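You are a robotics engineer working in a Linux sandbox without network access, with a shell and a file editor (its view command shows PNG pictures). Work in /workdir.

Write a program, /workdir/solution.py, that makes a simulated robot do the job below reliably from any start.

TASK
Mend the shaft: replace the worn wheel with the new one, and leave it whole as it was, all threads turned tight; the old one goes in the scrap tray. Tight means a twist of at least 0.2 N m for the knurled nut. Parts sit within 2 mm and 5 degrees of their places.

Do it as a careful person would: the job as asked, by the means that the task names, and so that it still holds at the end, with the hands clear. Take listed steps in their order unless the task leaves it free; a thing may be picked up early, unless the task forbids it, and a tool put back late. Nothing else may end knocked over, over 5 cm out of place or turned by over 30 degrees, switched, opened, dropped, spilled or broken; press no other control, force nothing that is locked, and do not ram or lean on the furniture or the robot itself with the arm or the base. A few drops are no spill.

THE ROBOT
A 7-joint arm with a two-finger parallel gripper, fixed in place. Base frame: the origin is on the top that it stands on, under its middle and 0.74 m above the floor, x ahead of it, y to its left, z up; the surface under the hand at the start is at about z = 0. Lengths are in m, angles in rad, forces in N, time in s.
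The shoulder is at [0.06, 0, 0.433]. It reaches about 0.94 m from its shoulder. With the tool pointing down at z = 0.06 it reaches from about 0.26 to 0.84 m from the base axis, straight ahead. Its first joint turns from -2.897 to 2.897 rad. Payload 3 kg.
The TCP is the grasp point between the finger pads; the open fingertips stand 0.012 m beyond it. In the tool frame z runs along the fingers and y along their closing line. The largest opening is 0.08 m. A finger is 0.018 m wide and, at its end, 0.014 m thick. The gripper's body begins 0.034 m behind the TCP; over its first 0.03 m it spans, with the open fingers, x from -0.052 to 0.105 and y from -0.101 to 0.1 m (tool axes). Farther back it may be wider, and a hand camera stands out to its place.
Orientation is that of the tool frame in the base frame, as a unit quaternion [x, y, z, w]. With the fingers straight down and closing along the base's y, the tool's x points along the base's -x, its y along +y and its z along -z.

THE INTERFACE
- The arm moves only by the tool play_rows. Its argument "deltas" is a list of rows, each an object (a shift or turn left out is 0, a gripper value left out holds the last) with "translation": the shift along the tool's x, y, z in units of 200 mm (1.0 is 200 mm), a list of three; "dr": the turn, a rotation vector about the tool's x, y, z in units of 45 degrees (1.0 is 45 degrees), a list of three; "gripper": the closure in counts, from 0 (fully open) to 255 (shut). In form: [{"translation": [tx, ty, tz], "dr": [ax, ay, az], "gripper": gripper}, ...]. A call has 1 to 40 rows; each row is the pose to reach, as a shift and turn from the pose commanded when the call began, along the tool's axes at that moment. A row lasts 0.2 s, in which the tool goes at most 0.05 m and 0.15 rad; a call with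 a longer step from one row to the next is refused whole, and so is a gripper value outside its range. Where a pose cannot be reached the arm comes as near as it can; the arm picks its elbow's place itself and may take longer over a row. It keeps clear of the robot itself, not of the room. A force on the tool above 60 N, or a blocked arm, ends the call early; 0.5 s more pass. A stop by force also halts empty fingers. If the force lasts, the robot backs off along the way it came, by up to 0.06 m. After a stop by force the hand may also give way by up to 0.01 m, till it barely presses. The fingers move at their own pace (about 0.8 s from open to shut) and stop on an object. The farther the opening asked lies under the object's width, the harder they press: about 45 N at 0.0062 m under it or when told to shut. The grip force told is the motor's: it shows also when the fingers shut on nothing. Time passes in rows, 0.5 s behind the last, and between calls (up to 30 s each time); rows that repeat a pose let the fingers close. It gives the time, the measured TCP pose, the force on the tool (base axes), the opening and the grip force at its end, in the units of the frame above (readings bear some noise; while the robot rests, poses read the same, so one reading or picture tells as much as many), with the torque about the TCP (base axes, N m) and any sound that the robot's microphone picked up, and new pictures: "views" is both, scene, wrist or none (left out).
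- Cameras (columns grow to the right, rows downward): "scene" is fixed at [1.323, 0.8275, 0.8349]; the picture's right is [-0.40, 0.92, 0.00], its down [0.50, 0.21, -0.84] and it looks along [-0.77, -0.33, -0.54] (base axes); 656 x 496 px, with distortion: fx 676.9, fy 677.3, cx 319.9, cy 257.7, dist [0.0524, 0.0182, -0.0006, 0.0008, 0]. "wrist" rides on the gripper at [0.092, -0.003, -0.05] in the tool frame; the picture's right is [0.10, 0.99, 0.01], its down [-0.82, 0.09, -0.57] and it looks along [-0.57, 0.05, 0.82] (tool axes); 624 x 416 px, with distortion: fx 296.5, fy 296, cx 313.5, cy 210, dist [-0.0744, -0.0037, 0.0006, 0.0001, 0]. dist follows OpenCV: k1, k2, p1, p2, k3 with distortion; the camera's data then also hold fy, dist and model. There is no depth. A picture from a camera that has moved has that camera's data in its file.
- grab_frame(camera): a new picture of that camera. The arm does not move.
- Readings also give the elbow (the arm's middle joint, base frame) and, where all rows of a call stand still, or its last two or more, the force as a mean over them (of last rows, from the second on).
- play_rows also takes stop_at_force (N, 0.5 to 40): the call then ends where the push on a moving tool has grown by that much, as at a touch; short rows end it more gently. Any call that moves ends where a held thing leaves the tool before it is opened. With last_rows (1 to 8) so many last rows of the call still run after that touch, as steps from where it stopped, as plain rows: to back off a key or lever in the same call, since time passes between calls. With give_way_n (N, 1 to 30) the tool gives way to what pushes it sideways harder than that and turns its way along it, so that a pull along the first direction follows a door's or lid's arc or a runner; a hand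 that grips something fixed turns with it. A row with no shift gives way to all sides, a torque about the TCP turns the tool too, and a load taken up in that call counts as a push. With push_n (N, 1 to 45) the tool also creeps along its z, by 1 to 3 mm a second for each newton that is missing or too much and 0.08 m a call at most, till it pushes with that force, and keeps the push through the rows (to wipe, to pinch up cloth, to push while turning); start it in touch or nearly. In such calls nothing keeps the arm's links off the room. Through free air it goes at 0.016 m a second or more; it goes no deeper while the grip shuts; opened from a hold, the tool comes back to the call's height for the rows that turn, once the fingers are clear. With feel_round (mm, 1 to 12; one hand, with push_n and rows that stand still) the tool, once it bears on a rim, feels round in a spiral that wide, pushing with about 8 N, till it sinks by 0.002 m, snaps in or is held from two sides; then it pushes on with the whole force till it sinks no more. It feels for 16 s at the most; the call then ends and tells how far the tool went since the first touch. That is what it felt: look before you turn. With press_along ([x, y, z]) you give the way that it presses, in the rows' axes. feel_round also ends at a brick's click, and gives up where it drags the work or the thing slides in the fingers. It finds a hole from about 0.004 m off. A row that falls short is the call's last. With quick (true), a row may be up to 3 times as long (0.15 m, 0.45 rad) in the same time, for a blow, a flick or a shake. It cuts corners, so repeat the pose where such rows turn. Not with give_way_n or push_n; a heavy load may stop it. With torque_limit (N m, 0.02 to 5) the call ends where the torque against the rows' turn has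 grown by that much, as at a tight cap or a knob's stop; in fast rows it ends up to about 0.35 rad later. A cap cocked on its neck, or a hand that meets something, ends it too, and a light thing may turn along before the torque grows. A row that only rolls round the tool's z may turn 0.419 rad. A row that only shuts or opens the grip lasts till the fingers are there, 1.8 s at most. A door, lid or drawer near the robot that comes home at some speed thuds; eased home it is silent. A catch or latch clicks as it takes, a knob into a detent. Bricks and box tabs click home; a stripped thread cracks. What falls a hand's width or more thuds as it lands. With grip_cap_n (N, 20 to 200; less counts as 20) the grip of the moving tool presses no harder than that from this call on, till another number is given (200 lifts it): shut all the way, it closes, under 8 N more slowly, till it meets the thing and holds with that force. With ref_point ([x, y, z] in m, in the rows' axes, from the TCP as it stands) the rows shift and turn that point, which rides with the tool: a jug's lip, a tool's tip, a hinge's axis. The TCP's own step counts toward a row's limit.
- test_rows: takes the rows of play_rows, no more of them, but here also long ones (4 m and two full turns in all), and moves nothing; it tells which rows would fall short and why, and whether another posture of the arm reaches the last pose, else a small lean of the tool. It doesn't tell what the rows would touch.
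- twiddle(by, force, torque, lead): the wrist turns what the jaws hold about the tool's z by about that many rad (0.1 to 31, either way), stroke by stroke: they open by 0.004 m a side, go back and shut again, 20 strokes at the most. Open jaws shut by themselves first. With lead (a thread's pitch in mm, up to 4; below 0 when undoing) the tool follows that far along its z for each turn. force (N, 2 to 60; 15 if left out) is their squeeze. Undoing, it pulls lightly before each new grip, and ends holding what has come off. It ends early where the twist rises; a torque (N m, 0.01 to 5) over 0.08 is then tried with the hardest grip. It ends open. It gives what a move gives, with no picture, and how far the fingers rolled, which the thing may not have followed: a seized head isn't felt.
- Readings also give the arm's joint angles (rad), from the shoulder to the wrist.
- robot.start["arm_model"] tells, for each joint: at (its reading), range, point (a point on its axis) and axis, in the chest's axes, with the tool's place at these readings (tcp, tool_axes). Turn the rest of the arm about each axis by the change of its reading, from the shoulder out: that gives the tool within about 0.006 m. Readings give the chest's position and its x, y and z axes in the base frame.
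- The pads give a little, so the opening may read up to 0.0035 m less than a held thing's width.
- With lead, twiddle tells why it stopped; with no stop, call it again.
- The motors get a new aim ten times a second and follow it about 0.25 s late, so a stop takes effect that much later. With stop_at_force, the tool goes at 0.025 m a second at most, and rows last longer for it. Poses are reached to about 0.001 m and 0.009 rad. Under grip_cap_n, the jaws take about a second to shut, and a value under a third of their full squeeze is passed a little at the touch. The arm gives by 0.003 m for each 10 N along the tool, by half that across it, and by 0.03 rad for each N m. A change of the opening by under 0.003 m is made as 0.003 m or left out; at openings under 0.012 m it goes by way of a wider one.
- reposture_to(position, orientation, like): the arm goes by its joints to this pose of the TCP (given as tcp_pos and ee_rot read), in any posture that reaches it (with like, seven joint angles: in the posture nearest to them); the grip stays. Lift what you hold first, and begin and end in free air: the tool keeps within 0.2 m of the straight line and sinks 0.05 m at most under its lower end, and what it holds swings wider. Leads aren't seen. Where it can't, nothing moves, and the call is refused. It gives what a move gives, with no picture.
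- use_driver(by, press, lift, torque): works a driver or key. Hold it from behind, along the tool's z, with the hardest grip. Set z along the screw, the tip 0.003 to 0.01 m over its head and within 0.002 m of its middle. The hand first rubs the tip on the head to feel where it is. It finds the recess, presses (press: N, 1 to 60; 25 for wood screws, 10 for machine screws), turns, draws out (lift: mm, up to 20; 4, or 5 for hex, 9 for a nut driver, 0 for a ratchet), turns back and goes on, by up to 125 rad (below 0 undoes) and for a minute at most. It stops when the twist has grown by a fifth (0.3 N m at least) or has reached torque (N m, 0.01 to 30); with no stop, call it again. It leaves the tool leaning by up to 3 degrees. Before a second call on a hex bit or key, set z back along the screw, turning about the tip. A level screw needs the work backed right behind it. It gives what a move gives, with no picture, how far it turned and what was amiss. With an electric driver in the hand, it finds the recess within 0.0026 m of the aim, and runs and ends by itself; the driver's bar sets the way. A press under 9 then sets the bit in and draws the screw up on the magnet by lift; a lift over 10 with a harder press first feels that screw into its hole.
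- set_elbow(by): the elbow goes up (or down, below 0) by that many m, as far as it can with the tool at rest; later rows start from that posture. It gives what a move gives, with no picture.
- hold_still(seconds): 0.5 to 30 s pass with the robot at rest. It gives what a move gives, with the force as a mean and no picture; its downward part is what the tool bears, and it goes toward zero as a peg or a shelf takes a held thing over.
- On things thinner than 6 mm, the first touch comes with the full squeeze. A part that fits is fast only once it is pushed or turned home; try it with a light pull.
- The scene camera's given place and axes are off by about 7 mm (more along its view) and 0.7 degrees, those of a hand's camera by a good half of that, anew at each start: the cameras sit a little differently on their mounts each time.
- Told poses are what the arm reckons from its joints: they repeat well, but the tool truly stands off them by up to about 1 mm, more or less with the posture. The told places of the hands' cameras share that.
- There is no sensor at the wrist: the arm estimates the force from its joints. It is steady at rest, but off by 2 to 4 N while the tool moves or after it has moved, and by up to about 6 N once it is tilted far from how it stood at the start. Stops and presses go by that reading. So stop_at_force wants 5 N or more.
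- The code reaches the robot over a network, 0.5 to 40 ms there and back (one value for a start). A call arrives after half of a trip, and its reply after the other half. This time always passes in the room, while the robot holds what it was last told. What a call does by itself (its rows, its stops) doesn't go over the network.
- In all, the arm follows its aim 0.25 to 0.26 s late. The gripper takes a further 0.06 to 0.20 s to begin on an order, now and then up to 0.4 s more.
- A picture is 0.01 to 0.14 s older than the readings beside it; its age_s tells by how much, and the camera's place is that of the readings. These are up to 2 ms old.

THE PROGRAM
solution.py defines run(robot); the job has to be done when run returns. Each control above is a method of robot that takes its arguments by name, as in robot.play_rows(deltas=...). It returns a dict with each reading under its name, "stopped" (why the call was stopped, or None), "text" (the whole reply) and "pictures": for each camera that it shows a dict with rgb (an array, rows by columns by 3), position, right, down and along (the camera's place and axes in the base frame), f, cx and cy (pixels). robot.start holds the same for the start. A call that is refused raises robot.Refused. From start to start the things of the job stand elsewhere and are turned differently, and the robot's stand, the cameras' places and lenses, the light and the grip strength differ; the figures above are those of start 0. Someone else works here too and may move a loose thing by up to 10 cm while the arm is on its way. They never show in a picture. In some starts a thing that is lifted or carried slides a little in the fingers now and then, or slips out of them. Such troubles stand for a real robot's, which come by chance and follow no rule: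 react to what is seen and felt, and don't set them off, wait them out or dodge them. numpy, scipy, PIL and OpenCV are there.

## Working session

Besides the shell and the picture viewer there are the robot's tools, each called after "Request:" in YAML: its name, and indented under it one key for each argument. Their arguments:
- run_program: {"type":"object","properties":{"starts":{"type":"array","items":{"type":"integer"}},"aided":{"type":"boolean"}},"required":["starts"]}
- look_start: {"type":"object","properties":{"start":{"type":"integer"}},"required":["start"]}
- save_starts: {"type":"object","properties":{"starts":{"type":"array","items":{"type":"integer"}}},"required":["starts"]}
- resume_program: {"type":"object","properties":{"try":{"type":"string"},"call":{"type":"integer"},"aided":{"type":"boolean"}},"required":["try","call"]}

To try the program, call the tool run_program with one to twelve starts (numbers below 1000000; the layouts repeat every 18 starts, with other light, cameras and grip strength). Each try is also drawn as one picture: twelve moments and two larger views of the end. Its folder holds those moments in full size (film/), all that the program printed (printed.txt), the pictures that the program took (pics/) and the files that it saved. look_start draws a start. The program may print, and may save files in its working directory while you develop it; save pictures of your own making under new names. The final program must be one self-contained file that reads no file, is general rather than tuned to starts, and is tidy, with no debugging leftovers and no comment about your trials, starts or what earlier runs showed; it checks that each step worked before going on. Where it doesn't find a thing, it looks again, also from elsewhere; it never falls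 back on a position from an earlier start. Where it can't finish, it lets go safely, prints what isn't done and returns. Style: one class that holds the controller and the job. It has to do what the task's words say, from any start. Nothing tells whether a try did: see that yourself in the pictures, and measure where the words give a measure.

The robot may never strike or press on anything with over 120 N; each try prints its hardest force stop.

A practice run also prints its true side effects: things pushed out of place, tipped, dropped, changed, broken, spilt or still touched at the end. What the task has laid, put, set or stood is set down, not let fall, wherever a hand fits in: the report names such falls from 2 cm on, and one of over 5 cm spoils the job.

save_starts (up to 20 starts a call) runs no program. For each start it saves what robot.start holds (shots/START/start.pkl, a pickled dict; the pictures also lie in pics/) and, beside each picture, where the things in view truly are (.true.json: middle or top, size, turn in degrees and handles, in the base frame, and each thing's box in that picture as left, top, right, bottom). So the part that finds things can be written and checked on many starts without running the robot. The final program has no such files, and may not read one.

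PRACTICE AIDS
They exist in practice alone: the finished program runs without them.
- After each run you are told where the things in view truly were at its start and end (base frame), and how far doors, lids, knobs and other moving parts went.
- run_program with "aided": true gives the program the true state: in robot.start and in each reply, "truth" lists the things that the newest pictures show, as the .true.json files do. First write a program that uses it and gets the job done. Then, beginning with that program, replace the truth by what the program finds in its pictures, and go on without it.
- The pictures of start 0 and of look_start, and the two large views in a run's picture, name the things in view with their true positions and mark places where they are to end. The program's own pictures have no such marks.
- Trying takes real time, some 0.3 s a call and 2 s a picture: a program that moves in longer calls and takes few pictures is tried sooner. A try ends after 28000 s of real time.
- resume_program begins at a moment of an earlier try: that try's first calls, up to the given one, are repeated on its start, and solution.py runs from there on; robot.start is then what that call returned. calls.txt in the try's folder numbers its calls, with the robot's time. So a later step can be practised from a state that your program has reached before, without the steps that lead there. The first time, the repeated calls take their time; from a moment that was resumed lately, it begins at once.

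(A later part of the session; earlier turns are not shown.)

```bash
cd /workdir && sed -n 420,830p solution.py
```

```text
    def take_route(self, pos, rot):
        """Goes to above pos by the most direct route that the arm can follow. Tells if it got there."""
        for band in self.BANDS:
            poses = self.route(pos, rot, band)
            if self.in_reach(poses):
                return self.play(poses)
        return False

    def travel(self, pos, rot):
        """Goes over everything to a pose in free air, from a new posture if the present one will not do."""
        twisted = self.joints[1] < 0 and abs(self.joints[2]) > 0.8
        if (twisted and not self.held) or not self.take_route(pos, rot):
            self.reposture(pos, rot)
            self.require(self.take_route(pos, rot), "the arm does not get to a place")
        self.trim_aim()
        if np.linalg.norm(pos - self.aim_pos) > 0.002:
            self.require(self.move(pos, rot), "the arm was stopped on its way")
            self.trim_aim()

    def reposture(self, pos, rot):
        """High over everything, brings the arm into its usual posture for going to a pose."""
        height = self.LEAFLET_HEIGHT + 0.08
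        high = self.into_band(np.r_[pos[:2], height], self.BANDS[-1])
        joints = self.posture(high, rot)
        self.require(joints is not None, "a place is out of reach")
        self.rise(height)
        self.move(self.into_band(self.aim_pos, self.BANDS[-1]))
        self.read(self.robot.reposture_to(position=high.tolist(), like=joints.tolist(),
                                          orientation=Rotation.from_matrix(rot).as_quat().tolist()))
        self.reset_aim()
        self.check_hold()

    def rise(self, height=0.0):
        """Takes the hand up over the shaft's height, or to a greater one."""
        way = self.way_out(self.aim_pos, self.aim_rot, max(height, self.cruise()))
        self.play(self.straight([self.aim_pos, *way], self.aim_rot))

    # ------------------------------------------------------------------ seeing

    @staticmethod
    def tones(rgb):
        """Brightness, red against green and yellow against blue, on a logarithmic scale."""
        r, g, b = np.moveaxis(np.log(np.asarray(rgb, np.float32) + 12), -1, 0)
        return np.stack([(r + g + b) / 6, r - g, (r + g) / 2 - b], axis=-1)

    def look(self, camera="wrist"):
        return self.as_view(self.robot.grab_frame(camera=camera)["pictures"][camera], camera)

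    def as_view(self, picture, camera):
        """A picture with its camera's data and, for the hand's camera, the state of the hand."""
        rgb = cv2.GaussianBlur(np.asarray(picture["rgb"], np.float32), (0, 0), 0.6)
        return {
            "rgb": rgb, "tones": self.tones(rgb), "eye": np.array(picture["position"], float),
            "axes": np.array([picture["right"], picture["down"], picture["along"]], float),
            "focal": np.array([picture["f"], picture.get("fy", picture["f"])]),
            "middle": np.array([picture["cx"], picture["cy"]]),
            "dist": np.array(picture.get("dist", np.zeros(5))),
            "hand": (self.pos, self.rot, self.width, self.held) if camera == "wrist" else None,
        }

    def camera(self, view, mount=None):
        """A camera's place and axes, corrected for how it truly sits on the hand."""
        if view["hand"] is None:
            return view["eye"], view["axes"]
        mount = self.mount if mount is None else mount
        return (view["eye"] + mount[:3] @ view["axes"],
                cv2.Rodrigues(mount[3:])[0] @ view["axes"])

    def project(self, view, points, mount=None):
        """Pixels of points; those far outside the field of view come to -1000."""
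        eye, axes = self.camera(view, mount)
        local = (points - eye) @ axes.T
        depth = np.maximum(local[..., 2], 1e-3)
        x, y = local[..., 0] / depth, local[..., 1] / depth
        k1, k2, p1, p2, k3 = view["dist"]
        r2 = x * x + y * y
        gain = 1 + r2 * (k1 + r2 * (k2 + r2 * k3))
        bent = np.stack([x * gain + 2 * p1 * x * y + p2 * (r2 + 2 * x * x),
                         y * gain + p1 * (r2 + 2 * y * y) + 2 * p2 * x * y], axis=-1)
        pixels = bent * view["focal"] + view["middle"]
        pixels[r2 > 1.4 * np.sum((view["middle"] / view["focal"]) ** 2)] = -1000
        return pixels

    @staticmethod
    def sample(image, pixels):
        """An image's values at a table of pixels."""
        return cv2.remap(image, pixels.astype(np.float32), None, cv2.INTER_LINEAR,
                         borderMode=cv2.BORDER_REPLICATE)

    @staticmethod
    def in_picture(view, pixels):
        return np.all((pixels > 4) & (pixels < np.array(view["rgb"].shape[1::-1]) - 5), axis=-1)

    def in_sight(self, view, points, margin=0.003):
        """Which points lie in the picture and not behind the hand or what it holds."""
        seen = self.in_picture(view, self.project(view, points))
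        if view["hand"] is None:
            return seen
        pos, rot, width, held = view["hand"]
        side = width / 2
        boxes = [self.HAND[0], *self.fingers(width)]
        if held:
            boxes.append(np.array([[-side - 0.008, -side, -side], [side, side, side + 0.012]]))
        eye = (self.camera(view)[0] - pos) @ rot
        ray = (points - pos) @ rot - eye + 1e-9
        for low, high in boxes:
            a, b = (low - margin - eye) / ray, (high + margin - eye) / ray
            enter, leave = np.minimum(a, b).max(-1), np.maximum(a, b).min(-1)
            seen &= (enter > leave) | (enter > 1) | (leave < 0)
        return seen

    def layers(self, names, scale=None, nut_gap=0.0):
        """Rings one on another as cylinders: foot, top, radius, side colour and face bands."""
        scale = self.scale if scale is None else scale
        found, foot = [], 0.0
        for name in names:
            radius, thickness, side, bands = self.RINGS[name]
            foot += nut_gap if name == "nut" else 0.0
            found.append((foot, foot + scale * thickness, scale * radius, side,
                          [(scale * edge, colour) for edge, colour in bands]))
            foot += scale * thickness
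        if "boss" in names:
            for radius, top in (self.SHAFT, self.STUD):
                found.append((0.0, scale * top, scale * radius, None, []))
        return found

    @staticmethod
    def uncovered(points, toward, layers):
        """Which points, given from the cylinders' axis, are seen along the directions toward."""
        toward = np.broadcast_to(toward, points.shape)
        run = toward[:, :2] / np.maximum(toward[:, 2:], 1e-3)
        nearest = -(points[:, :2] * run).sum(1) / np.maximum((run ** 2).sum(1), 1e-9)
        seen = np.ones(len(points), bool)
        for foot, top, radius, _, bands in layers:
            low, high = np.maximum(foot - points[:, 2], 0), top - points[:, 2]
            least, first, last = (np.linalg.norm(points[:, :2] + run * rise[:, None], axis=1)
                                  for rise in (np.clip(nearest, low, high), low, high))
            bore = bands[-1][0] if len(bands) > 1 else 0.0
            seen &= (high < 1e-4) | (least > radius - 1e-4) | (np.maximum(first, last) < bore + 1e-4)
        return seen

    def behind(self, view, points, layers):
        """Which points are hidden by cylinders that stand where the shaft does."""
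        flat = points.reshape(-1, 3)
        seen = self.uncovered(flat - self.seat([]), self.camera(view)[0] - flat, layers)
        return ~seen.reshape(points.shape[:-1])

    def patches(self, layers, ground, elevation):
        """Places, tones and apparent areas of the patches seen from +x at this elevation."""
        points, colours, areas = [], [], []
        ground_radius, ground_colour = ground
        mat = (0.0, 0.0, ground_radius, None, [(ground_radius, ground_colour), (layers[0][2], None)])
        for foot, top, radius, side, bands in [mat] + layers:
            for (outer, colour), (inner, _) in zip(bands, bands[1:] + [(0.0, None)]):
                for middle in inner + (outer - inner) * np.array([0.3, 0.75] if colour else []):
                    points += list(self.circle([0, 0], middle, [top], 12))
                    colours += [colour] * 12
                    areas += [middle * (outer - inner) * np.pi / 12 * np.sin(elevation)] * 12
            for angle in np.radians([-60, -28, 0, 28, 60] if side else []):
                for share in (0.27, 0.73):
                    points.append(radius * self.heading(angle) + (foot + share * (top - foot)) * self.UP)
                    colours.append(side)
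                    areas.append(radius * (top - foot) * np.cos(angle) * np.cos(elevation) / 3.8)
        points = np.array(points)
        seen = self.uncovered(points, np.array([np.cos(elevation), 0, np.sin(elevation)]), layers)
        tones = self.tones([self.COLOURS[c] for c in colours]) - self.tones(self.COLOURS["table"])
        return points[seen], tones[seen], np.array(areas)[seen]

    def table_tone(self, view):
        """The tone that most of the table has in this picture, as a white balance."""
        if "table" not in view:
            middle = np.array([0.45, 0.0]) if self.axis is None else self.axis
            points = self.grid(middle, 0.4, 0.015)
            seen = points[self.in_sight(view, points)]
            tones = self.sample(view["tones"], self.project(view, (seen if len(seen) else points)[None]))[0]
            alike = np.linalg.norm(tones[::5, None, 1:] - tones[:, 1:], axis=2) < 0.03
            grey = np.exp(-(tones[::5, 1] / 0.2) ** 2)
            view["table"] = tones[alike[np.argmax(alike.sum(1) * grey)]].mean(0)
        return view["table"]

    def grid(self, middle, reach, step):
        """A square grid of places on the table."""
        run = np.arange(-reach, reach + step / 2, step)
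        x, y = np.meshgrid(middle[0] + run, middle[1] + run)
        return np.c_[x.ravel(), y.ravel(), np.full(x.size, self.table)]

    def likeness(self, view, layers, ground, places):
        """For each place, how well (up to 1) the picture shows the cylinders standing there."""
        toward = self.camera(view)[0] - places - layers[-1][1] / 2 * self.UP
        level = np.linalg.norm(toward[:, :2], axis=1) + 1e-9
        steps = np.round(np.arctan2(toward[:, 2], level) / 0.1)
        white = self.table_tone(view)
        score = np.zeros(len(places))
        for step in np.unique(steps):
            points, tones, areas = self.patches(layers, ground, np.clip(0.1 * step, 0.1, 1.55))
            weight = areas / areas.sum()
            tones[:, 0] -= weight @ tones[:, 0]
            power = weight @ (tones ** 2).sum(1)
            chosen = np.flatnonzero(steps == step)
            for part in np.array_split(chosen, len(chosen) // 2000 + 1):
                cos, sin = (toward[part, :2] / level[part, None]).T[:, :, None]
                turned = np.stack([cos * points[:, 0] - sin * points[:, 1],
                                   sin * points[:, 0] + cos * points[:, 1],
                                   np.ones_like(cos) * points[:, 2]], axis=-1)
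                seen = self.sample(view["tones"], self.project(view, places[part, None] + turned)) - white
                seen[..., 0] -= (seen[..., 0] @ weight)[:, None]
                shared, own = (seen * tones).sum(2) @ weight, (seen ** 2).sum(2) @ weight
                gain = np.clip(np.sqrt(own / power), 0.7, 1.4)
                score[part] = 2 * gain * shared / (own + gain ** 2 * power)
        return score

    def best_place(self, views, layers, ground, places):
        """The place that the views together speak for most, and how strongly."""
        total, count = np.zeros(len(places)), np.zeros(len(places))
        for view in views:
            seen = self.in_sight(view, places + layers[-1][1] / 2 * self.UP)
            if seen.any():
                total[seen] += np.maximum(self.likeness(view, layers, ground, places[seen]), 0) ** 2
                count[seen] += 1
        score = np.sqrt(total / np.maximum(count, 1.0 if len(views) == 1 else 1.3))
        return places[np.argmax(score)].copy(), score.max()

    def rims(self, layers, count=48):
        """Points on the edges of the cylinders, and their tangents."""
        circles = []
        for foot, top, radius, _, bands in layers:
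            circles += [(edge, top) for edge, _ in bands]
            circles += [(edge, foot) for edge, _ in bands[:1] + bands[1:][-1:]]
        points = np.vstack([self.circle([0, 0], radius, [z], count) for radius, z in circles])
        return points, np.cross(self.UP, points)

    @staticmethod
    def edge_field(view):
        """Each pixel's edge direction as a doubled angle, fading to zero where there is no edge."""
        if "edges" not in view:
            image = np.log(view["rgb"] + 12)
            dx, dy = cv2.Sobel(image, -1, 1, 0) / 8, cv2.Sobel(image, -1, 0, 1) / 8
            xx, yy, xy = (dx * dx).sum(2), (dy * dy).sum(2), (dx * dy).sum(2)
            view["edges"] = np.dstack([yy - xx, -2 * xy]) / (xx + yy + 0.004)[..., None]
        return view["edges"]

    def facing(self, view, name, poses):
        """For each pose: the middle of the ring's face toward the camera, the way through it, and spokes.

        A pose is a place and, for a ring that is not level, the yaw toward which it tilts and the tilt.
        """
        axes = Rotation.from_euler("ZY", poses[:, 3:] if poses.shape[1] > 3 else [[0, 0]]).as_matrix()
        half = self.size(name)[1] / 2
        middles = poses[:, :3] + half * self.UP
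        side = np.sign(((self.camera(view)[0] - middles) * axes[..., 2]).sum(1, keepdims=True))
        out = half * side * axes[..., 2]
        return (middles + out)[:, None], -2 * out[:, None], self.circle([0, 0], 1.0, [0.0], 24) @ axes.swapaxes(1, 2)

    def roundness(self, view, name, poses):
        """For each pose, how well (up to 1) the picture's edges run along a ring's rims."""
        (_, top, radius, _, bands), = self.layers([name])
        face, through, spokes = self.facing(view, name, poses)
        toward = self.camera(view)[0] - face
        near = (toward * spokes).sum(2, keepdims=True) > radius
        marks = []
        for rim in [radius * spokes + through * near] + [edge * spokes for edge, _ in bands[1:]]:
            pixels = self.project(view, face + rim)
            u, v = np.moveaxis(np.roll(pixels, 1, 1) - np.roll(pixels, -1, 1), -1, 0)
            field = self.sample(self.edge_field(view), pixels)
            length, inside = np.hypot(u, v) + 1e-3, self.in_picture(view, pixels)
            if self.on_axis(poses).any():
                inside &= ~self.behind(view, face + rim, self.layers(["boss"]))
            along = (field[..., 0] * (u * u - v * v) + field[..., 1] * 2 * u * v) / length
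            marks.append((along * inside).sum(1) / np.maximum((length * inside).sum(1), length.sum(1) / 2))
        shown = np.minimum(np.abs((toward * through).sum(2) / np.linalg.norm(toward, axis=2))[:, 0] / top / 0.5, 1)
        score = (marks[0] + shown * np.mean(marks[1:], axis=0)) / (1 + shown)
        return score * (0.75 + 0.4 * self.dark_seal(view, face, spokes, bands)) if name == "bearing" else score

    def dark_seal(self, view, face, spokes, bands):
        """For each face of a bearing, the share of the spokes on which the seal is darker than both races."""
        outer, seal, inner = (self.sample(view["tones"], self.project(view, face + (a + b) / 2 * spokes))[..., 0]
                              for (a, _), (b, _) in zip(bands, bands[1:]))
        return np.mean(seal < np.minimum(outer, inner), axis=1)

    def hue_match(self, view, name, poses):
        """For each pose, how near (up to 1) the picture's colour is to that of the ring's face."""
        (_, _, radius, side, bands), = self.layers([name])
        face, through, spokes = self.facing(view, name, poses)
        band = self.project(view, face + 0.15 * through + (radius + bands[1][0]) / 2 * spokes[:, ::2])
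        wanted = (self.tones(self.COLOURS[side]) - self.tones(self.COLOURS["table"]))[1:]
        seen = (np.median(self.sample(view["tones"], band), axis=1) - self.table_tone(view))[:, 1:]
        depth = np.clip(seen @ wanted / (wanted @ wanted), 0.8, 1.3)
        miss = np.linalg.norm(seen - depth[:, None] * wanted, axis=1)
        return 1 / (1 + (miss / (0.2 + 0.3 * np.linalg.norm(wanted))) ** 4)

    def ring_score(self, view, name, poses):
        """For each pose, how well (up to 1) the picture shows the ring there."""
        scores = []
        for part in np.array_split(poses, len(poses) // 4000 + 1):
            score = self.hue_match(view, name, part)
            score[score < 0.4] = 0
            if score.any():
                score[score > 0] *= self.roundness(view, name, part[score > 0])
            scores.append(np.maximum(score, 0))
        return np.concatenate(scores)

    def edges_near(self, view, points, tangents, reach):
        """The picture's edges within reach pixels of the points: pixels, normals and weights."""
        pixels = self.project(view, points)
        along = self.project(view, points + 0.01 * tangents) - pixels
        normals = along[:, ::-1] * [1, -1] / (np.linalg.norm(along, axis=1)[:, None] + 1e-9)
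        offsets = np.arange(-reach - 0.75, reach + 0.76, 0.25)
        strip = self.sample(view["rgb"], pixels[:, None] + offsets[:, None] * normals[:, None])
        slope, offsets = np.linalg.norm(strip[:, 4:] - strip[:, :-4], axis=2), offsets[3:-3]
        peaks = (slope[:, 1:-1] >= slope[:, :-2]) & (slope[:, 1:-1] > slope[:, 2:])
        strength = slope[:, 1:-1] * peaks
        best = np.argmax(strength * np.exp(-(offsets / reach) ** 2), axis=1)
        strength = strength[np.arange(len(best)), best]
        return pixels + offsets[best, None] * normals, normals, np.clip((strength - 4) / 16, 0, 1)

    def fit_rims(self, views, model, guess, spread, reaches):
        """Fits values to the edges in the views; model(values) gives layers, place, axes, mount.

        Returns the values and the share of the rims that lie on an edge.
        """
        def world(values):
            layers, place, axes, mount = model(values)
            return self.rims(layers)[0] @ axes.T + place, mount

        def misses(values):
            points, mount = world(values)
            return np.concatenate([((self.project(view, points[seen], mount) - pixels) * normals).sum(1)
                                   for view, seen, pixels, normals, _ in found])

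        values = np.array(guess, float)
        for reach in reaches:
            layers, place, axes, self.mount = model(values)
            local, tangents = self.rims(layers)
            points, found = world(values)[0], []
            for view in views:
                bare = dict(view, hand=view["hand"][:3] + (None,))
                toward = (self.camera(view)[0] - points) @ axes
                seen = self.uncovered(local, toward, layers) & self.in_sight(bare, points, 0.001)
                if seen.any():
                    found.append((view, seen, *self.edges_near(view, points[seen],
                                                               tangents[seen] @ axes.T, reach)))
            if not found:
                return values, 0.0
            strength = np.concatenate([entry[4] for entry in found])
            weight = np.sqrt(strength / (1 + (2 * misses(values) / reach) ** 4)) / 2
            values = least_squares(lambda v: np.r_[weight * misses(v), (v - guess) / spread], values,
                                   x_scale=spread, method="lm", max_nfev=4 * len(values) + 4).x
        return values, np.mean(strength * (np.abs(misses(values)) < 0.8))

    # ---------------------------------------------------------- finding things

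    def in_range(self, places):
        """Which places lie within the arm's working area."""
        distance = np.linalg.norm((places - self.shoulder)[:, :2], axis=1)
        return (distance > 0.15) & (distance < 0.9) & (places[:, 0] > -0.2)

    def spot_shaft(self, views, middle, reach, step):
        """The place at which the views best show the shaft with its rings, and how well (up to 1)."""
        places = self.grid(middle, reach, step)
        return self.best_place(views, self.layers(self.stack, nut_gap=0.002),
                               (self.PLATE[1], "green"), places[self.in_range(places)])

    def place_shaft(self, views, table_spread):
        """Narrows down the shaft's place and the camera's mount by where each view shows the shaft."""
        lift = 0.1 * self.UP
        marks = [self.project(view, self.spot_shaft([view], self.axis, 0.03, 0.001)[0][None] + lift)
                 for view in views]

        def misses(v):
            off = np.ravel([self.project(view, v[None, :3] + lift, np.r_[v[3:], 0, 0, 0]) - mark
                            for view, mark in zip(views, marks)])
            return np.r_[1.5 * np.arctan(off / 3), (v[2] - self.table) / table_spread, v[3:] / 0.004]

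        values = least_squares(misses, np.r_[self.axis, self.table, self.mount[:3]], x_scale=0.001).x
        self.axis, self.table, self.mount = values[:2], values[2], np.r_[values[3:], 0, 0, 0]

    def fit_shaft(self, views, table_spread):
        """Fits the shaft's place and size and the camera's mount to its rims. Returns how well they fit."""
        def model(v):
            return self.layers(self.stack, v[3], v[4])[3:], v[:3], np.eye(3), v[5:]

        spread = np.array([0.01, 0.01, table_spread, 0.04, 0.004] + [0.005] * 3 + [0.008] * 3)
        values, quality = self.fit_rims(views, model, np.r_[self.axis, self.table, self.scale, 0.002, self.mount],
                                        spread, (6, 5, 4, 3, 3, 2, 2, 2) * 2)
        self.axis, self.table, self.scale, self.mount = values[:2], values[2], values[3], values[5:]
        return quality

    def fit_plate(self, views):
        """The turn of the shaft's green plate."""
        def greenness(yaw, grow):
            plate = self.scale * self.PLATE
            points = self.outline(self.axis, yaw, plate + grow, [self.table + plate[2]])
            seen = [self.sample(view["tones"], self.project(view, points[None]))[0][self.in_sight(view, points)]
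                    for view in views]
            return -np.mean(np.clip(np.vstack(seen)[:, 1], -1, 0.1) + np.vstack(seen)[:, 0])

        return max(np.radians(np.arange(0, 180, 3)), key=lambda a: greenness(a, -0.004) - greenness(a, 0.005))

    def rays(self, view, pixels):
        """The directions in which a camera sees the pixels."""
        (fx, fy), (cx, cy) = view["focal"], view["middle"]
        flat = cv2.undistortPointsIter(np.array(pixels, float)[:, None],
                                       np.array([[fx, 0, cx], [0, fy, cy], [0, 0, 1]]), view["dist"],
                                       None, None, (cv2.TERM_CRITERIA_COUNT, 40, 0))[:, 0]
        rays = np.c_[flat, np.ones(len(flat))] @ self.camera(view)[1]
        return rays / np.linalg.norm(rays, axis=1)[:, None]

    def textured_points(self, views):
        """Points in space, from features that two views share."""
        sift, found, points = cv2.SIFT_create(contrastThreshold=0.015), [], [np.zeros((0, 3))]
        for view in views:
```

```bash
cd /workdir && sed -n 830,1230p solution.py
```

```text
        for view in views:
            grey = view["rgb"].mean(2)
            keys, codes = sift.detectAndCompute(np.uint8(np.clip(grey * 110 / grey.mean(), 0, 255)), None)
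            if len(keys) > 2:
                found.append((self.camera(view)[0], self.rays(view, [key.pt for key in keys]), codes))
        for k, (eye_a, rays_a, codes_a) in enumerate(found):
            for eye_b, rays_b, codes_b in found[:k]:
                for first, second in cv2.BFMatcher().knnMatch(codes_a, codes_b, k=2):
                    a, b = rays_a[first.queryIdx], rays_b[first.trainIdx]
                    if first.distance < 0.85 * second.distance and a @ b < 0.995:
                        s, t = np.linalg.lstsq(np.c_[a, -b], eye_b - eye_a, rcond=None)[0]
                        if min(s, t) > 0.15 and np.linalg.norm(eye_a + s * a - eye_b - t * b) < 0.005:
                            points.append((eye_a + s * a + eye_b + t * b)[None] / 2)
        return np.vstack(points)

    def find_leaflet(self, views):
        """Points on the leaning leaflet and its stand, found by its print; None if it is not seen."""
        points = self.textured_points(views) - np.r_[self.axis, self.table]
        points = points[(points[:, 2] > 0.035) & (points[:, 2] < self.LEAFLET_HEIGHT)
                        & (np.linalg.norm(points[:, :2], axis=1) < 0.65)]
        best, yaw, feet = np.zeros(len(points), bool), 0.0, np.arange(0.04, 0.45, 0.004)
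        for angle in np.radians(np.arange(0, 360, 1.0)):
            foot = points @ self.heading(angle) - self.LEAFLET_LEAN * points[:, 2]
            on_face = np.abs(foot - feet[:, None]) < 0.008
            if on_face.sum(1).max() > best.sum():
                best, yaw = on_face[np.argmax(on_face.sum(1))], angle
        if best.sum() < 25:
            return None
        back, along = self.heading(yaw), self.heading(yaw + np.pi / 2)
        foot = np.median(points[best] @ back - self.LEAFLET_LEAN * points[best, 2])
        run = np.sort(points[best] @ along)
        run = max(np.split(run, np.flatnonzero(np.diff(run) > 0.07) + 1), key=len)
        margin = max(0.03, 0.40 - np.ptp(run))
        profile = [(foot + self.LEAFLET_LEAN * z, z) for z in np.linspace(0, self.LEAFLET_HEIGHT, 20)]
        profile += [(foot + 0.2 - 0.18 * z, z) for z in np.linspace(0, self.LEAFLET_HEIGHT, 8)]
        return np.r_[self.axis, self.table] + np.array(
            [u * along + v * back + z * self.UP
             for u in np.linspace(run[0] - margin, run[-1] + margin, 28) for v, z in profile])

    def top_view(self, view, points):
        """The picture's tones, against the table's, on a square grid of points, and which are seen."""
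        side = int(round(np.sqrt(len(points))))
        tones = self.sample(view["tones"], self.project(view, points.reshape(side, side, 3)))
        return tones - self.table_tone(view), self.in_sight(view, points).reshape(side, side)

    def behind_shaft(self, view, points):
        """Which points the shaft may hide, with whatever sits on it."""
        return self.behind(view, points, [(0.0, self.scale * self.STUD[1] + 0.01, 0.031, None, [])])

    def find_tray(self, views, middle, reach):
        """The red tray's middle, yaw and half sizes; None if no whole tray is seen."""
        step = 0.002
        points = self.grid(middle, reach, step)
        votes = 0.0
        for view in views:
            rim, seen = self.top_view(view, points + self.TRAY_RIM * self.UP)
            foot, foot_seen = self.top_view(view, points + self.TRAY_FLOOR * self.UP)
            seen &= ~self.behind_shaft(view, points + self.TRAY_RIM * self.UP).reshape(seen.shape)
            foot_seen &= ~self.behind_shaft(view, points).reshape(seen.shape)
            votes = votes + seen * np.where((rim[..., 1] > 0.4) & ((foot[..., 1] > 0.25) | ~foot_seen), 1.0, -1.1)
        red = cv2.morphologyEx(np.uint8(votes > 0), cv2.MORPH_CLOSE, np.ones((5, 5), np.uint8))
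        red = cv2.morphologyEx(red, cv2.MORPH_OPEN, np.ones((3, 3), np.uint8))
        contours = cv2.findContours(red, cv2.RETR_EXTERNAL, cv2.CHAIN_APPROX_SIMPLE)[0]
        for contour in sorted(contours, key=cv2.contourArea, reverse=True):
            centre, sides, angle = cv2.minAreaRect(contour)
            half = (np.array(sides) + 1) * step / 2
            if (0.04 < half.min() < 0.075 and 0.065 < half.max() < 0.11
                    and cv2.contourArea(contour) > 0.7 * np.prod(sides)):
                return points[0, :2] + np.array(centre) * step, np.radians(angle), half
        return None

    def sees_tray(self):
        """Tells if a look from near by shows red all over where the tray is taken to be."""
        view, (middle, yaw, half) = self.look(), self.tray
        points = self.grid(middle, half.max(), 0.004) + self.TRAY_RIM * self.UP
        points = points[self.within(points, middle, yaw, half - 0.008) & self.open_to_view(view, points)]
        if len(points) < 20:
            return False
        tones = self.sample(view["tones"], self.project(view, points[None]))[0] - self.table_tone(view)
        return np.mean(tones[:, 1] > 0.25) > 0.9

    def find_bare_table(self, views):
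        """Places round the shaft that have nothing but plain table top within 6 cm."""
        step = 0.005
        points = self.grid(self.axis, 0.45, step)
        votes = 0.0
        for view in views:
            tones, seen = self.top_view(view, points)
            tones = cv2.blur(tones, (2, 2))
            change = cv2.morphologyEx(tones, cv2.MORPH_GRADIENT, np.ones((3, 3), np.uint8))
            plain = (np.linalg.norm(tones[..., 1:], axis=2) < 0.13) & (np.linalg.norm(change, axis=2) < 0.13)
            votes = votes + seen * np.where(plain & (tones[..., 0] > -0.35), 1.0, -0.9)
        stand = self.within(points, self.STAND.mean(0), 0.0, np.ptp(self.STAND, axis=0) / 2)
        free = (votes > 0) & ~stand.reshape(votes.shape)
        room = cv2.distanceTransform(np.pad(np.uint8(free), 1), cv2.DIST_L2, 5)[1:-1, 1:-1]
        return points.reshape(*room.shape, 3)[::4, ::4][room[::4, ::4] * step > 0.06]

    def within(self, points, middle, yaw, half):
        """Which points lie over a level rectangle."""
        local = (points[..., :2] - middle) @ np.array([[np.cos(yaw), -np.sin(yaw)], [np.sin(yaw), np.cos(yaw)]])
        return np.all(np.abs(local) < half[:2], axis=-1)

    def on_axis(self, place):
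        """Tells if a place lies in line with the shaft."""
        return np.linalg.norm(place[..., :2] - self.axis, axis=-1) < 0.015

    def on_shaft(self, name):
        """Tells if a ring is threaded on the shaft, seated or not."""
        place = self.loose.get(name, self.seat([]))
        return name in self.stack or self.on_axis(place) and place[2] > self.seat(self.FIXED)[2] - 0.005

    def resting_places(self, name, middle, reach, step):
        """A square grid of places on the table, plate or tray, and which of them a ring can have."""
        places = self.grid(middle, reach, step)
        places[self.within(places, self.axis, self.plate_yaw, self.scale * self.PLATE), 2] += self.PLATE[2]
        if self.tray is not None:
            places[self.within(places, *self.tray), 2] += self.TRAY_FLOOR
        taken = [self.axis] + [place[:2] for other, place in self.loose.items() if other != name]
        return places, np.linalg.norm(places[:, None, :2] - taken, axis=2).min(1) > 0.02

    def tilted(self, name, places, slant):
        """The poses of a ring that rests on these places with a slant (yaw and tilt)."""
        radius, thickness = self.size(name)
        rise = radius * np.sin(slant[1]) + thickness / 2 * (np.cos(slant[1]) - 1)
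        return np.c_[places + rise * self.UP, np.tile(slant, (len(places), 1))] if slant[1] else places

    def open_to_view(self, view, points):
        """Which points near the table are hidden by neither the hand, the shaft nor the leaflet."""
        if "leaflet" not in view:
            view["leaflet"] = np.zeros(view["rgb"].shape[:2], np.float32)
            pixels = self.project(view, self.leaflet)
            if (pixels[:, 0] > -1000).any():
                cv2.fillConvexPoly(view["leaflet"], cv2.convexHull(np.int32(pixels[pixels[:, 0] > -1000])), 1.0)
        column, row = np.clip(np.int32(self.project(view, points)), 0, np.array(view["rgb"].shape[1::-1]) - 1).T
        return self.in_sight(view, points) & ~self.behind_shaft(view, points) & (view["leaflet"][row, column] == 0)

    def ring_map(self, views, name, middle, reach, step, slants=((0, 0),)):
        """Places round a middle, and how well (up to 1) the views show a loose ring there with any slant."""
        places, possible = self.resting_places(name, middle, reach, step)
        side = int(round(np.sqrt(len(places))))
        tops = places + self.size(name)[1] * self.UP
        total, count = np.zeros((len(slants), len(places))), np.zeros(len(places))
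        for view in views:
            seen = self.open_to_view(view, tops)
            edges = self.sample(self.edge_field(view), self.project(view, tops.reshape(side, side, 3)))
            busy = cv2.blur(np.float32(np.linalg.norm(edges, axis=2) > 0.5), (int(0.06 / step),) * 2).ravel() > 0.03
            chosen = seen & possible & busy
            count += seen
            for k, slant in enumerate(slants if chosen.any() else []):
                score = np.zeros(len(places))
                score[chosen] = self.ring_score(view, name, self.tilted(name, places[chosen], slant))
                nearby = cv2.dilate(score.reshape(side, side), np.ones((3, 3), np.uint8)).ravel()
                total[k] += (0.9 * nearby + 0.1 * score) ** 2 * seen
        return places, np.sqrt(total / np.maximum(count, 1.0 if len(views) == 1 else 1.5))

    def spot_ring(self, views, name, middle, reach, step):
        """The place at which the views best show a loose ring lying flat, and how well (up to 1)."""
        places, (score,) = self.ring_map(views, name, middle, reach, step)
        return places[np.argmax(score)], score.max()

    def best_pose(self, views, name, poses):
        """The pose near the given ones at which the views show a ring best, and how well (up to 1)."""
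        chance, scatter = np.random.default_rng(0), np.array([0.002, 0.002, 0.003, 0.2, 0.12])
        for share in (1.0, 1.0, 0.7, 0.5, 0.3, 0.2):
            tries = np.repeat(poses, 12, axis=0)
            poses = np.vstack([poses, tries + share * scatter * chance.normal(size=tries.shape)])
            threaded = self.on_axis(poses)
            poses[:, 2] = np.maximum(poses[:, 2], np.where(threaded, self.seat(self.stack)[2], self.table))
            tops = poses[:, :3] + self.size(name)[1] * self.UP
            seen = [threaded | self.open_to_view(view, tops) for view in views]
            score = sum(self.ring_score(view, name, poses) * shown for view, shown in zip(views, seen))
            score /= np.maximum(np.sum(seen, axis=0), 1.4)
            poses = poses[np.argsort(-score)[:100]]
        return poses[0], score.max()

    def spot_askew(self, views, name, middle):
        """The pose, of any slant, at which near views show a ring best: round a middle or on the shaft."""
        places, score = self.ring_map(views, name, middle, 0.06, 0.003, self.SLANTS)
        best = zip(*np.unravel_index(np.argsort(-score, axis=None)[:150], score.shape))
        groups = [[np.r_[self.tilted(name, places[[at]], self.SLANTS[k])[0, :3], self.SLANTS[k]] for k, at in best]]
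        if np.linalg.norm(middle[:2] - self.axis) < 0.06:
            heights = np.arange(self.seat(self.stack)[2], self.tip() + 0.003, 0.002)
            groups.append([np.r_[self.axis, z, yaw, 0.0] for z in heights for yaw in np.radians([0, 45, 90, 135])])
        return max((self.best_pose(views, name, np.array(poses)) for poses in groups), key=lambda entry: entry[1])

    def fit_ring(self, view, name, place, spread):
        """A ring's exact place and its axis, fitted to its rims."""
        (_, top, radius, side, bands), = self.layers([name])
        bevel = self.BEVELS.get(name, 0.0)
        shape = [(bevel, top - bevel, radius - bevel, side, [(radius - bevel, side)] + bands[1:])]

        def model(v):
            return shape, place + v[:3], cv2.Rodrigues(np.r_[v[3:], 0.0])[0], self.mount

        values = self.fit_rims([view], model, np.zeros(5), np.array(spread), (4, 3, 2, 2))[0]
        return place + values[:3], model(values)[2][:, 2]

    def ring_in_hand(self):
        """The held ring's place from the TCP, and its tilt about the closing line."""
        view, name, ahead = self.look(), self.held, self.ahead(self.rot)
        shifts = np.mgrid[-0.014:0.0141:0.001, -0.001:0.0011:0.001, -0.009:0.0091:0.0015].reshape(3, -1).T
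        places = self.pos - self.grip_point(np.zeros(3), self.rot) + shifts @ [ahead, self.rot[:, 1], self.UP]
        score = self.roundness(view, name, places) - 20 * shifts[:, 2] ** 2
        place, axis = self.fit_ring(view, name, places[np.argmax(score)], [0.004] * 3 + [0.1] * 2)
        self.require(score.max() > 0.35, f"the {name} is not seen in the fingers")
        return place - self.pos, np.arcsin(axis @ ahead)

    def ring_on_shaft(self, view, name, below):
        """How high over the rings below it the view shows a ring on the shaft; None if it doesn't."""
        seat = self.seat(below)
        gaps = np.arange(-0.003, self.tip() - seat[2] + 0.002, 0.0005)
        places = seat + np.outer(gaps, self.UP)
        score = self.ring_score(view, name, places)
        if score.max() < self.SEEN:
            return None
        spread = [0.0003, 0.0003, 0.003, 0.01, 0.01]
        return self.fit_ring(view, name, places[np.argmax(score)], spread)[0][2] - seat[2]

    # ------------------------------------------------------------ looking round

    def overview(self, point, turn=0.0):
        """Views from high over the table round a point, or round one that much further round the base."""
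        bearing = np.clip(self.bearing_of(point) + turn, -1.9, 1.5)
        middle = np.clip(np.linalg.norm(point[:2] - self.shoulder[:2]), 0.46, 0.64)
        views = []
        for aside, inward, lean in ((-0.13, 0.11, 25), (-0.07, 0.02, 8), (0.07, 0.02, 8), (0.13, 0.11, 25)):
            distance = middle - inward
            self.travel(*self.from_polar([bearing + aside / distance, distance, 0.4, 0.0, np.radians(lean)]))
            views.append(self.look())
        return views, self.shoulder + middle * self.heading(bearing)

    def find_shaft(self):
        """Finds the shaft roughly, and returns the views from above that show it."""
        guesses = [self.spot_shaft([self.as_view(picture, camera)], self.shoulder, 0.9, 0.006)
                   for camera, picture in self.robot.start["pictures"].items()]
        guess = max(guesses, key=lambda entry: entry[1])[0]
        self.move_to_height(0.4)
        for turn in self.SEARCH_TURNS:
            views, middle = self.overview(guess, turn)
            place, score = self.spot_shaft(views, middle, 0.3, 0.004)
            if score > 0.5:
                self.axis = place[:2]
                return views if np.linalg.norm(place - guess) < 0.12 else self.overview(place)[0]
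        raise RuntimeError("the shaft is not found")

    def hover(self, point, lean, swings):
        """Holds the hand over a point. Tells if there was room for that."""
        merit, rot = self.stance(point, lean, 0.08, ["shaft"], swings)
        if merit > 0.3:
            self.travel(self.grip_point(point, rot), rot)
        return merit > 0.3

    def hover_over_shaft(self, lean=0.0, swings=range(-90, 136, 15), height=0.03):
        self.require(self.hover(np.r_[self.axis, self.tip() + height], lean, swings), "there is no room for a look")

    def close_views(self):
        """Views of the shaft from near by, from several sides and heights."""
        left, right, front = self.SIDES
        views = []
        for stance in ((0.0, left, 0.12), (0.0, left, 0.03), (0.0, right, 0.12), (0.0, right, 0.03),
                       (self.LEAN, self.SWINGS, 0.03), (0.0, front, 0.03)):
            self.hover_over_shaft(*stance)
            views.append(self.look())
        return views

    def touch(self, lowest):
        """Lowers the fingertips gently, about that low at most, and tells how high they came to rest."""
        for _ in range(3):
            self.move_to_height(lowest + 0.012, step=0.0015, stop_at_force=6)
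            halt = self.pos[2]
            self.move_to_height(halt - 0.003, step=0.0015)
            if self.pos[2] > halt - 0.0015:
                break
        height = self.pos[2] - 0.012
        self.move_to_height(self.pos[2] + 0.006)
        return height

    def feel_table(self):
        """The table's height, by a light touch with the shut fingers."""
        spot, rot = self.parking_spot("nut", [0.0])
        self.travel(spot + self.HOVER * self.UP, rot)
        self.set_jaws(0.0)
        height = self.touch(self.table - 0.015)
        self.move_to_height(self.table + self.HOVER)
        self.set_jaws(0.08)
        self.require(abs(height - self.table) < 0.012, "the table is not felt where it was seen")
        return height

    def survey(self):
        """Finds and measures the shaft and everything round it."""
        self.mount, self.table, self.scale = np.zeros(6), 0.0, 1.0
        views = self.find_shaft()
        leaflet = self.find_leaflet(views)
        if leaflet is None:
            leaflet = self.find_leaflet(views + self.overview(self.axis, -0.4)[0] + self.overview(self.axis, 0.4)[0])
        if leaflet is not None:
            self.leaflet = leaflet
        close = self.close_views()
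        self.measure(close, views, 0.01)
        self.table = self.feel_table()
        self.measure(close, views, 1e-5)

    def measure(self, close, views, table_spread):
        """Measures the shaft and finds the things round it, with the table's height known that well."""
        self.mount, self.scale = np.zeros(6), 1.0
        self.place_shaft(close + views, table_spread)
        self.require(self.fit_shaft(close + views, table_spread) > 0.3, "the shaft does not look as it should")
        self.plate_yaw = self.fit_plate(close + views)
        self.tray = self.find_tray(views, self.axis, 0.5)
        self.bare = self.find_bare_table(views)
        self.loose["new wheel"], score = self.spot_ring(views, "new wheel", self.axis, 0.5, 0.003)
        if score < self.SEEN or self.tray is None:
            self.take_stock()

    def inspect(self, name, place):
        """A ring's most likely pose round a place, as seen from three sides, and its score."""
        heights = (self.tip() + self.HOVER, self.table + self.LEAFLET_HEIGHT + 0.02)
        points = [self.into_band(np.r_[place[:2], height], (0.3, 0.72)) for height in heights]
        views = [self.look() for swings in self.SIDES if any(self.hover(point, 0.0, swings) for point in points)]
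        return self.spot_askew(views, name, place) if views else (None, 0.0)

    def search(self, name, views, middle, finds):
        """Seeks a ring in views from above, then from near by, adding to the finds. Tells if it is sure."""
        in_place = self.SURE if name in self.askew else self.SEEN
        for around, reach, least in ((self.loose[name], 0.009, in_place), (middle, 0.51, self.SURE)):
            place, score = self.spot_ring(views, name, around, reach, 0.003)
            if score > least:
                self.loose[name] = place
                self.askew.pop(name, None)
                return True
        places, hints = self.ring_map(views, name, middle, 0.51, 0.003, self.SLANTS[:10])
        hints = hints.max(0) * self.in_range(places)
        for _ in range(4):
            for place, _, _ in finds:
                hints[np.linalg.norm((places - place)[:, :2], axis=1) < 0.05] = 0
            if finds and hints.max() < 0.3:
                break
            place = places[np.argmax(hints)] if finds else self.loose[name]
            finds.append((place, *self.inspect(name, place)))
            _, pose, score = max(finds, key=lambda entry: entry[2])
            if score > self.SEEN:
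                self.loose[name], self.askew[name] = pose[:3], pose[3:]
            if score > self.SURE:
                return True
        return False

    def follow_shaft(self, views):
        """Measures the shaft's place anew if the views show that it has been moved."""
        def model(v):
            return self.layers(self.stack)[1:], np.r_[v, self.table], np.eye(3), self.mount

        place, score = self.spot_shaft(views, self.axis, 0.12, 0.002)
        if score < self.SEEN or np.linalg.norm(place[:2] - self.axis) < 0.005:
            return
        for name in filter(self.on_shaft, self.loose):
            self.loose[name][:2] = place[:2]
        self.axis = place[:2]
        views = self.close_views() + views
        self.axis = self.fit_rims(views, model, self.axis, np.full(2, 0.01), (5, 4, 3, 2, 2))[0]
        self.plate_yaw = self.fit_plate(views)

    def take_stock(self):
        """Looks anew for the shaft, the tray, bare table and each ring that lies about."""
        self.set_jaws(0.08)
        missing, tray = {name: [] for name in self.loose}, None
        for turn in self.SEARCH_TURNS:
            views, middle = self.overview(self.axis, turn)
            if turn == 0:
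                self.follow_shaft(views)
                self.bare = self.find_bare_table(views)
            tray = tray or self.find_tray(views, middle, 0.55)
            self.tray = tray or self.tray
            missing = {name: finds for name, finds in missing.items() if not self.search(name, views, middle, finds)}
            if tray and not missing:
                return

    # ----------------------------------------------------------- handling rings

    def opening(self, name):
        """The opening at which the fingers pass round a ring."""
        return 2 * self.size(name)[0] + 0.014

    def grips(self, name):
        """Tells if the jaws stand as wide as the ring is."""
        return -0.005 < self.width - 2 * self.size(name)[0] < 0.003

    def stance_at(self, name, place, lean):
        """The merit and axes of the best way to hold a ring at a place."""
        return self.stance(place, lean, self.opening(name), [name] + ["shaft"] * int(self.on_axis(place)))

    def lean_for(self, name):
        """The hand's lean at which a ring is held on the shaft."""
        return 0.0 if name in self.TURNED else self.LEAN

    def grasp(self, name, place, rot, back=0.0):
        """Lowers the open fingers round a ring, grips it and lifts it clear."""
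        goal = self.grip_point(place, rot)
        start = np.r_[goal[:2], self.aim_pos[2] - 0.005] - back * self.ahead(rot)
        self.move(start, rot)
        self.move(goal, step=0.005, stop_at_force=10)
        self.require(self.pos[2] < goal[2] + 0.007, f"the hand does not get down to the {name}")
```

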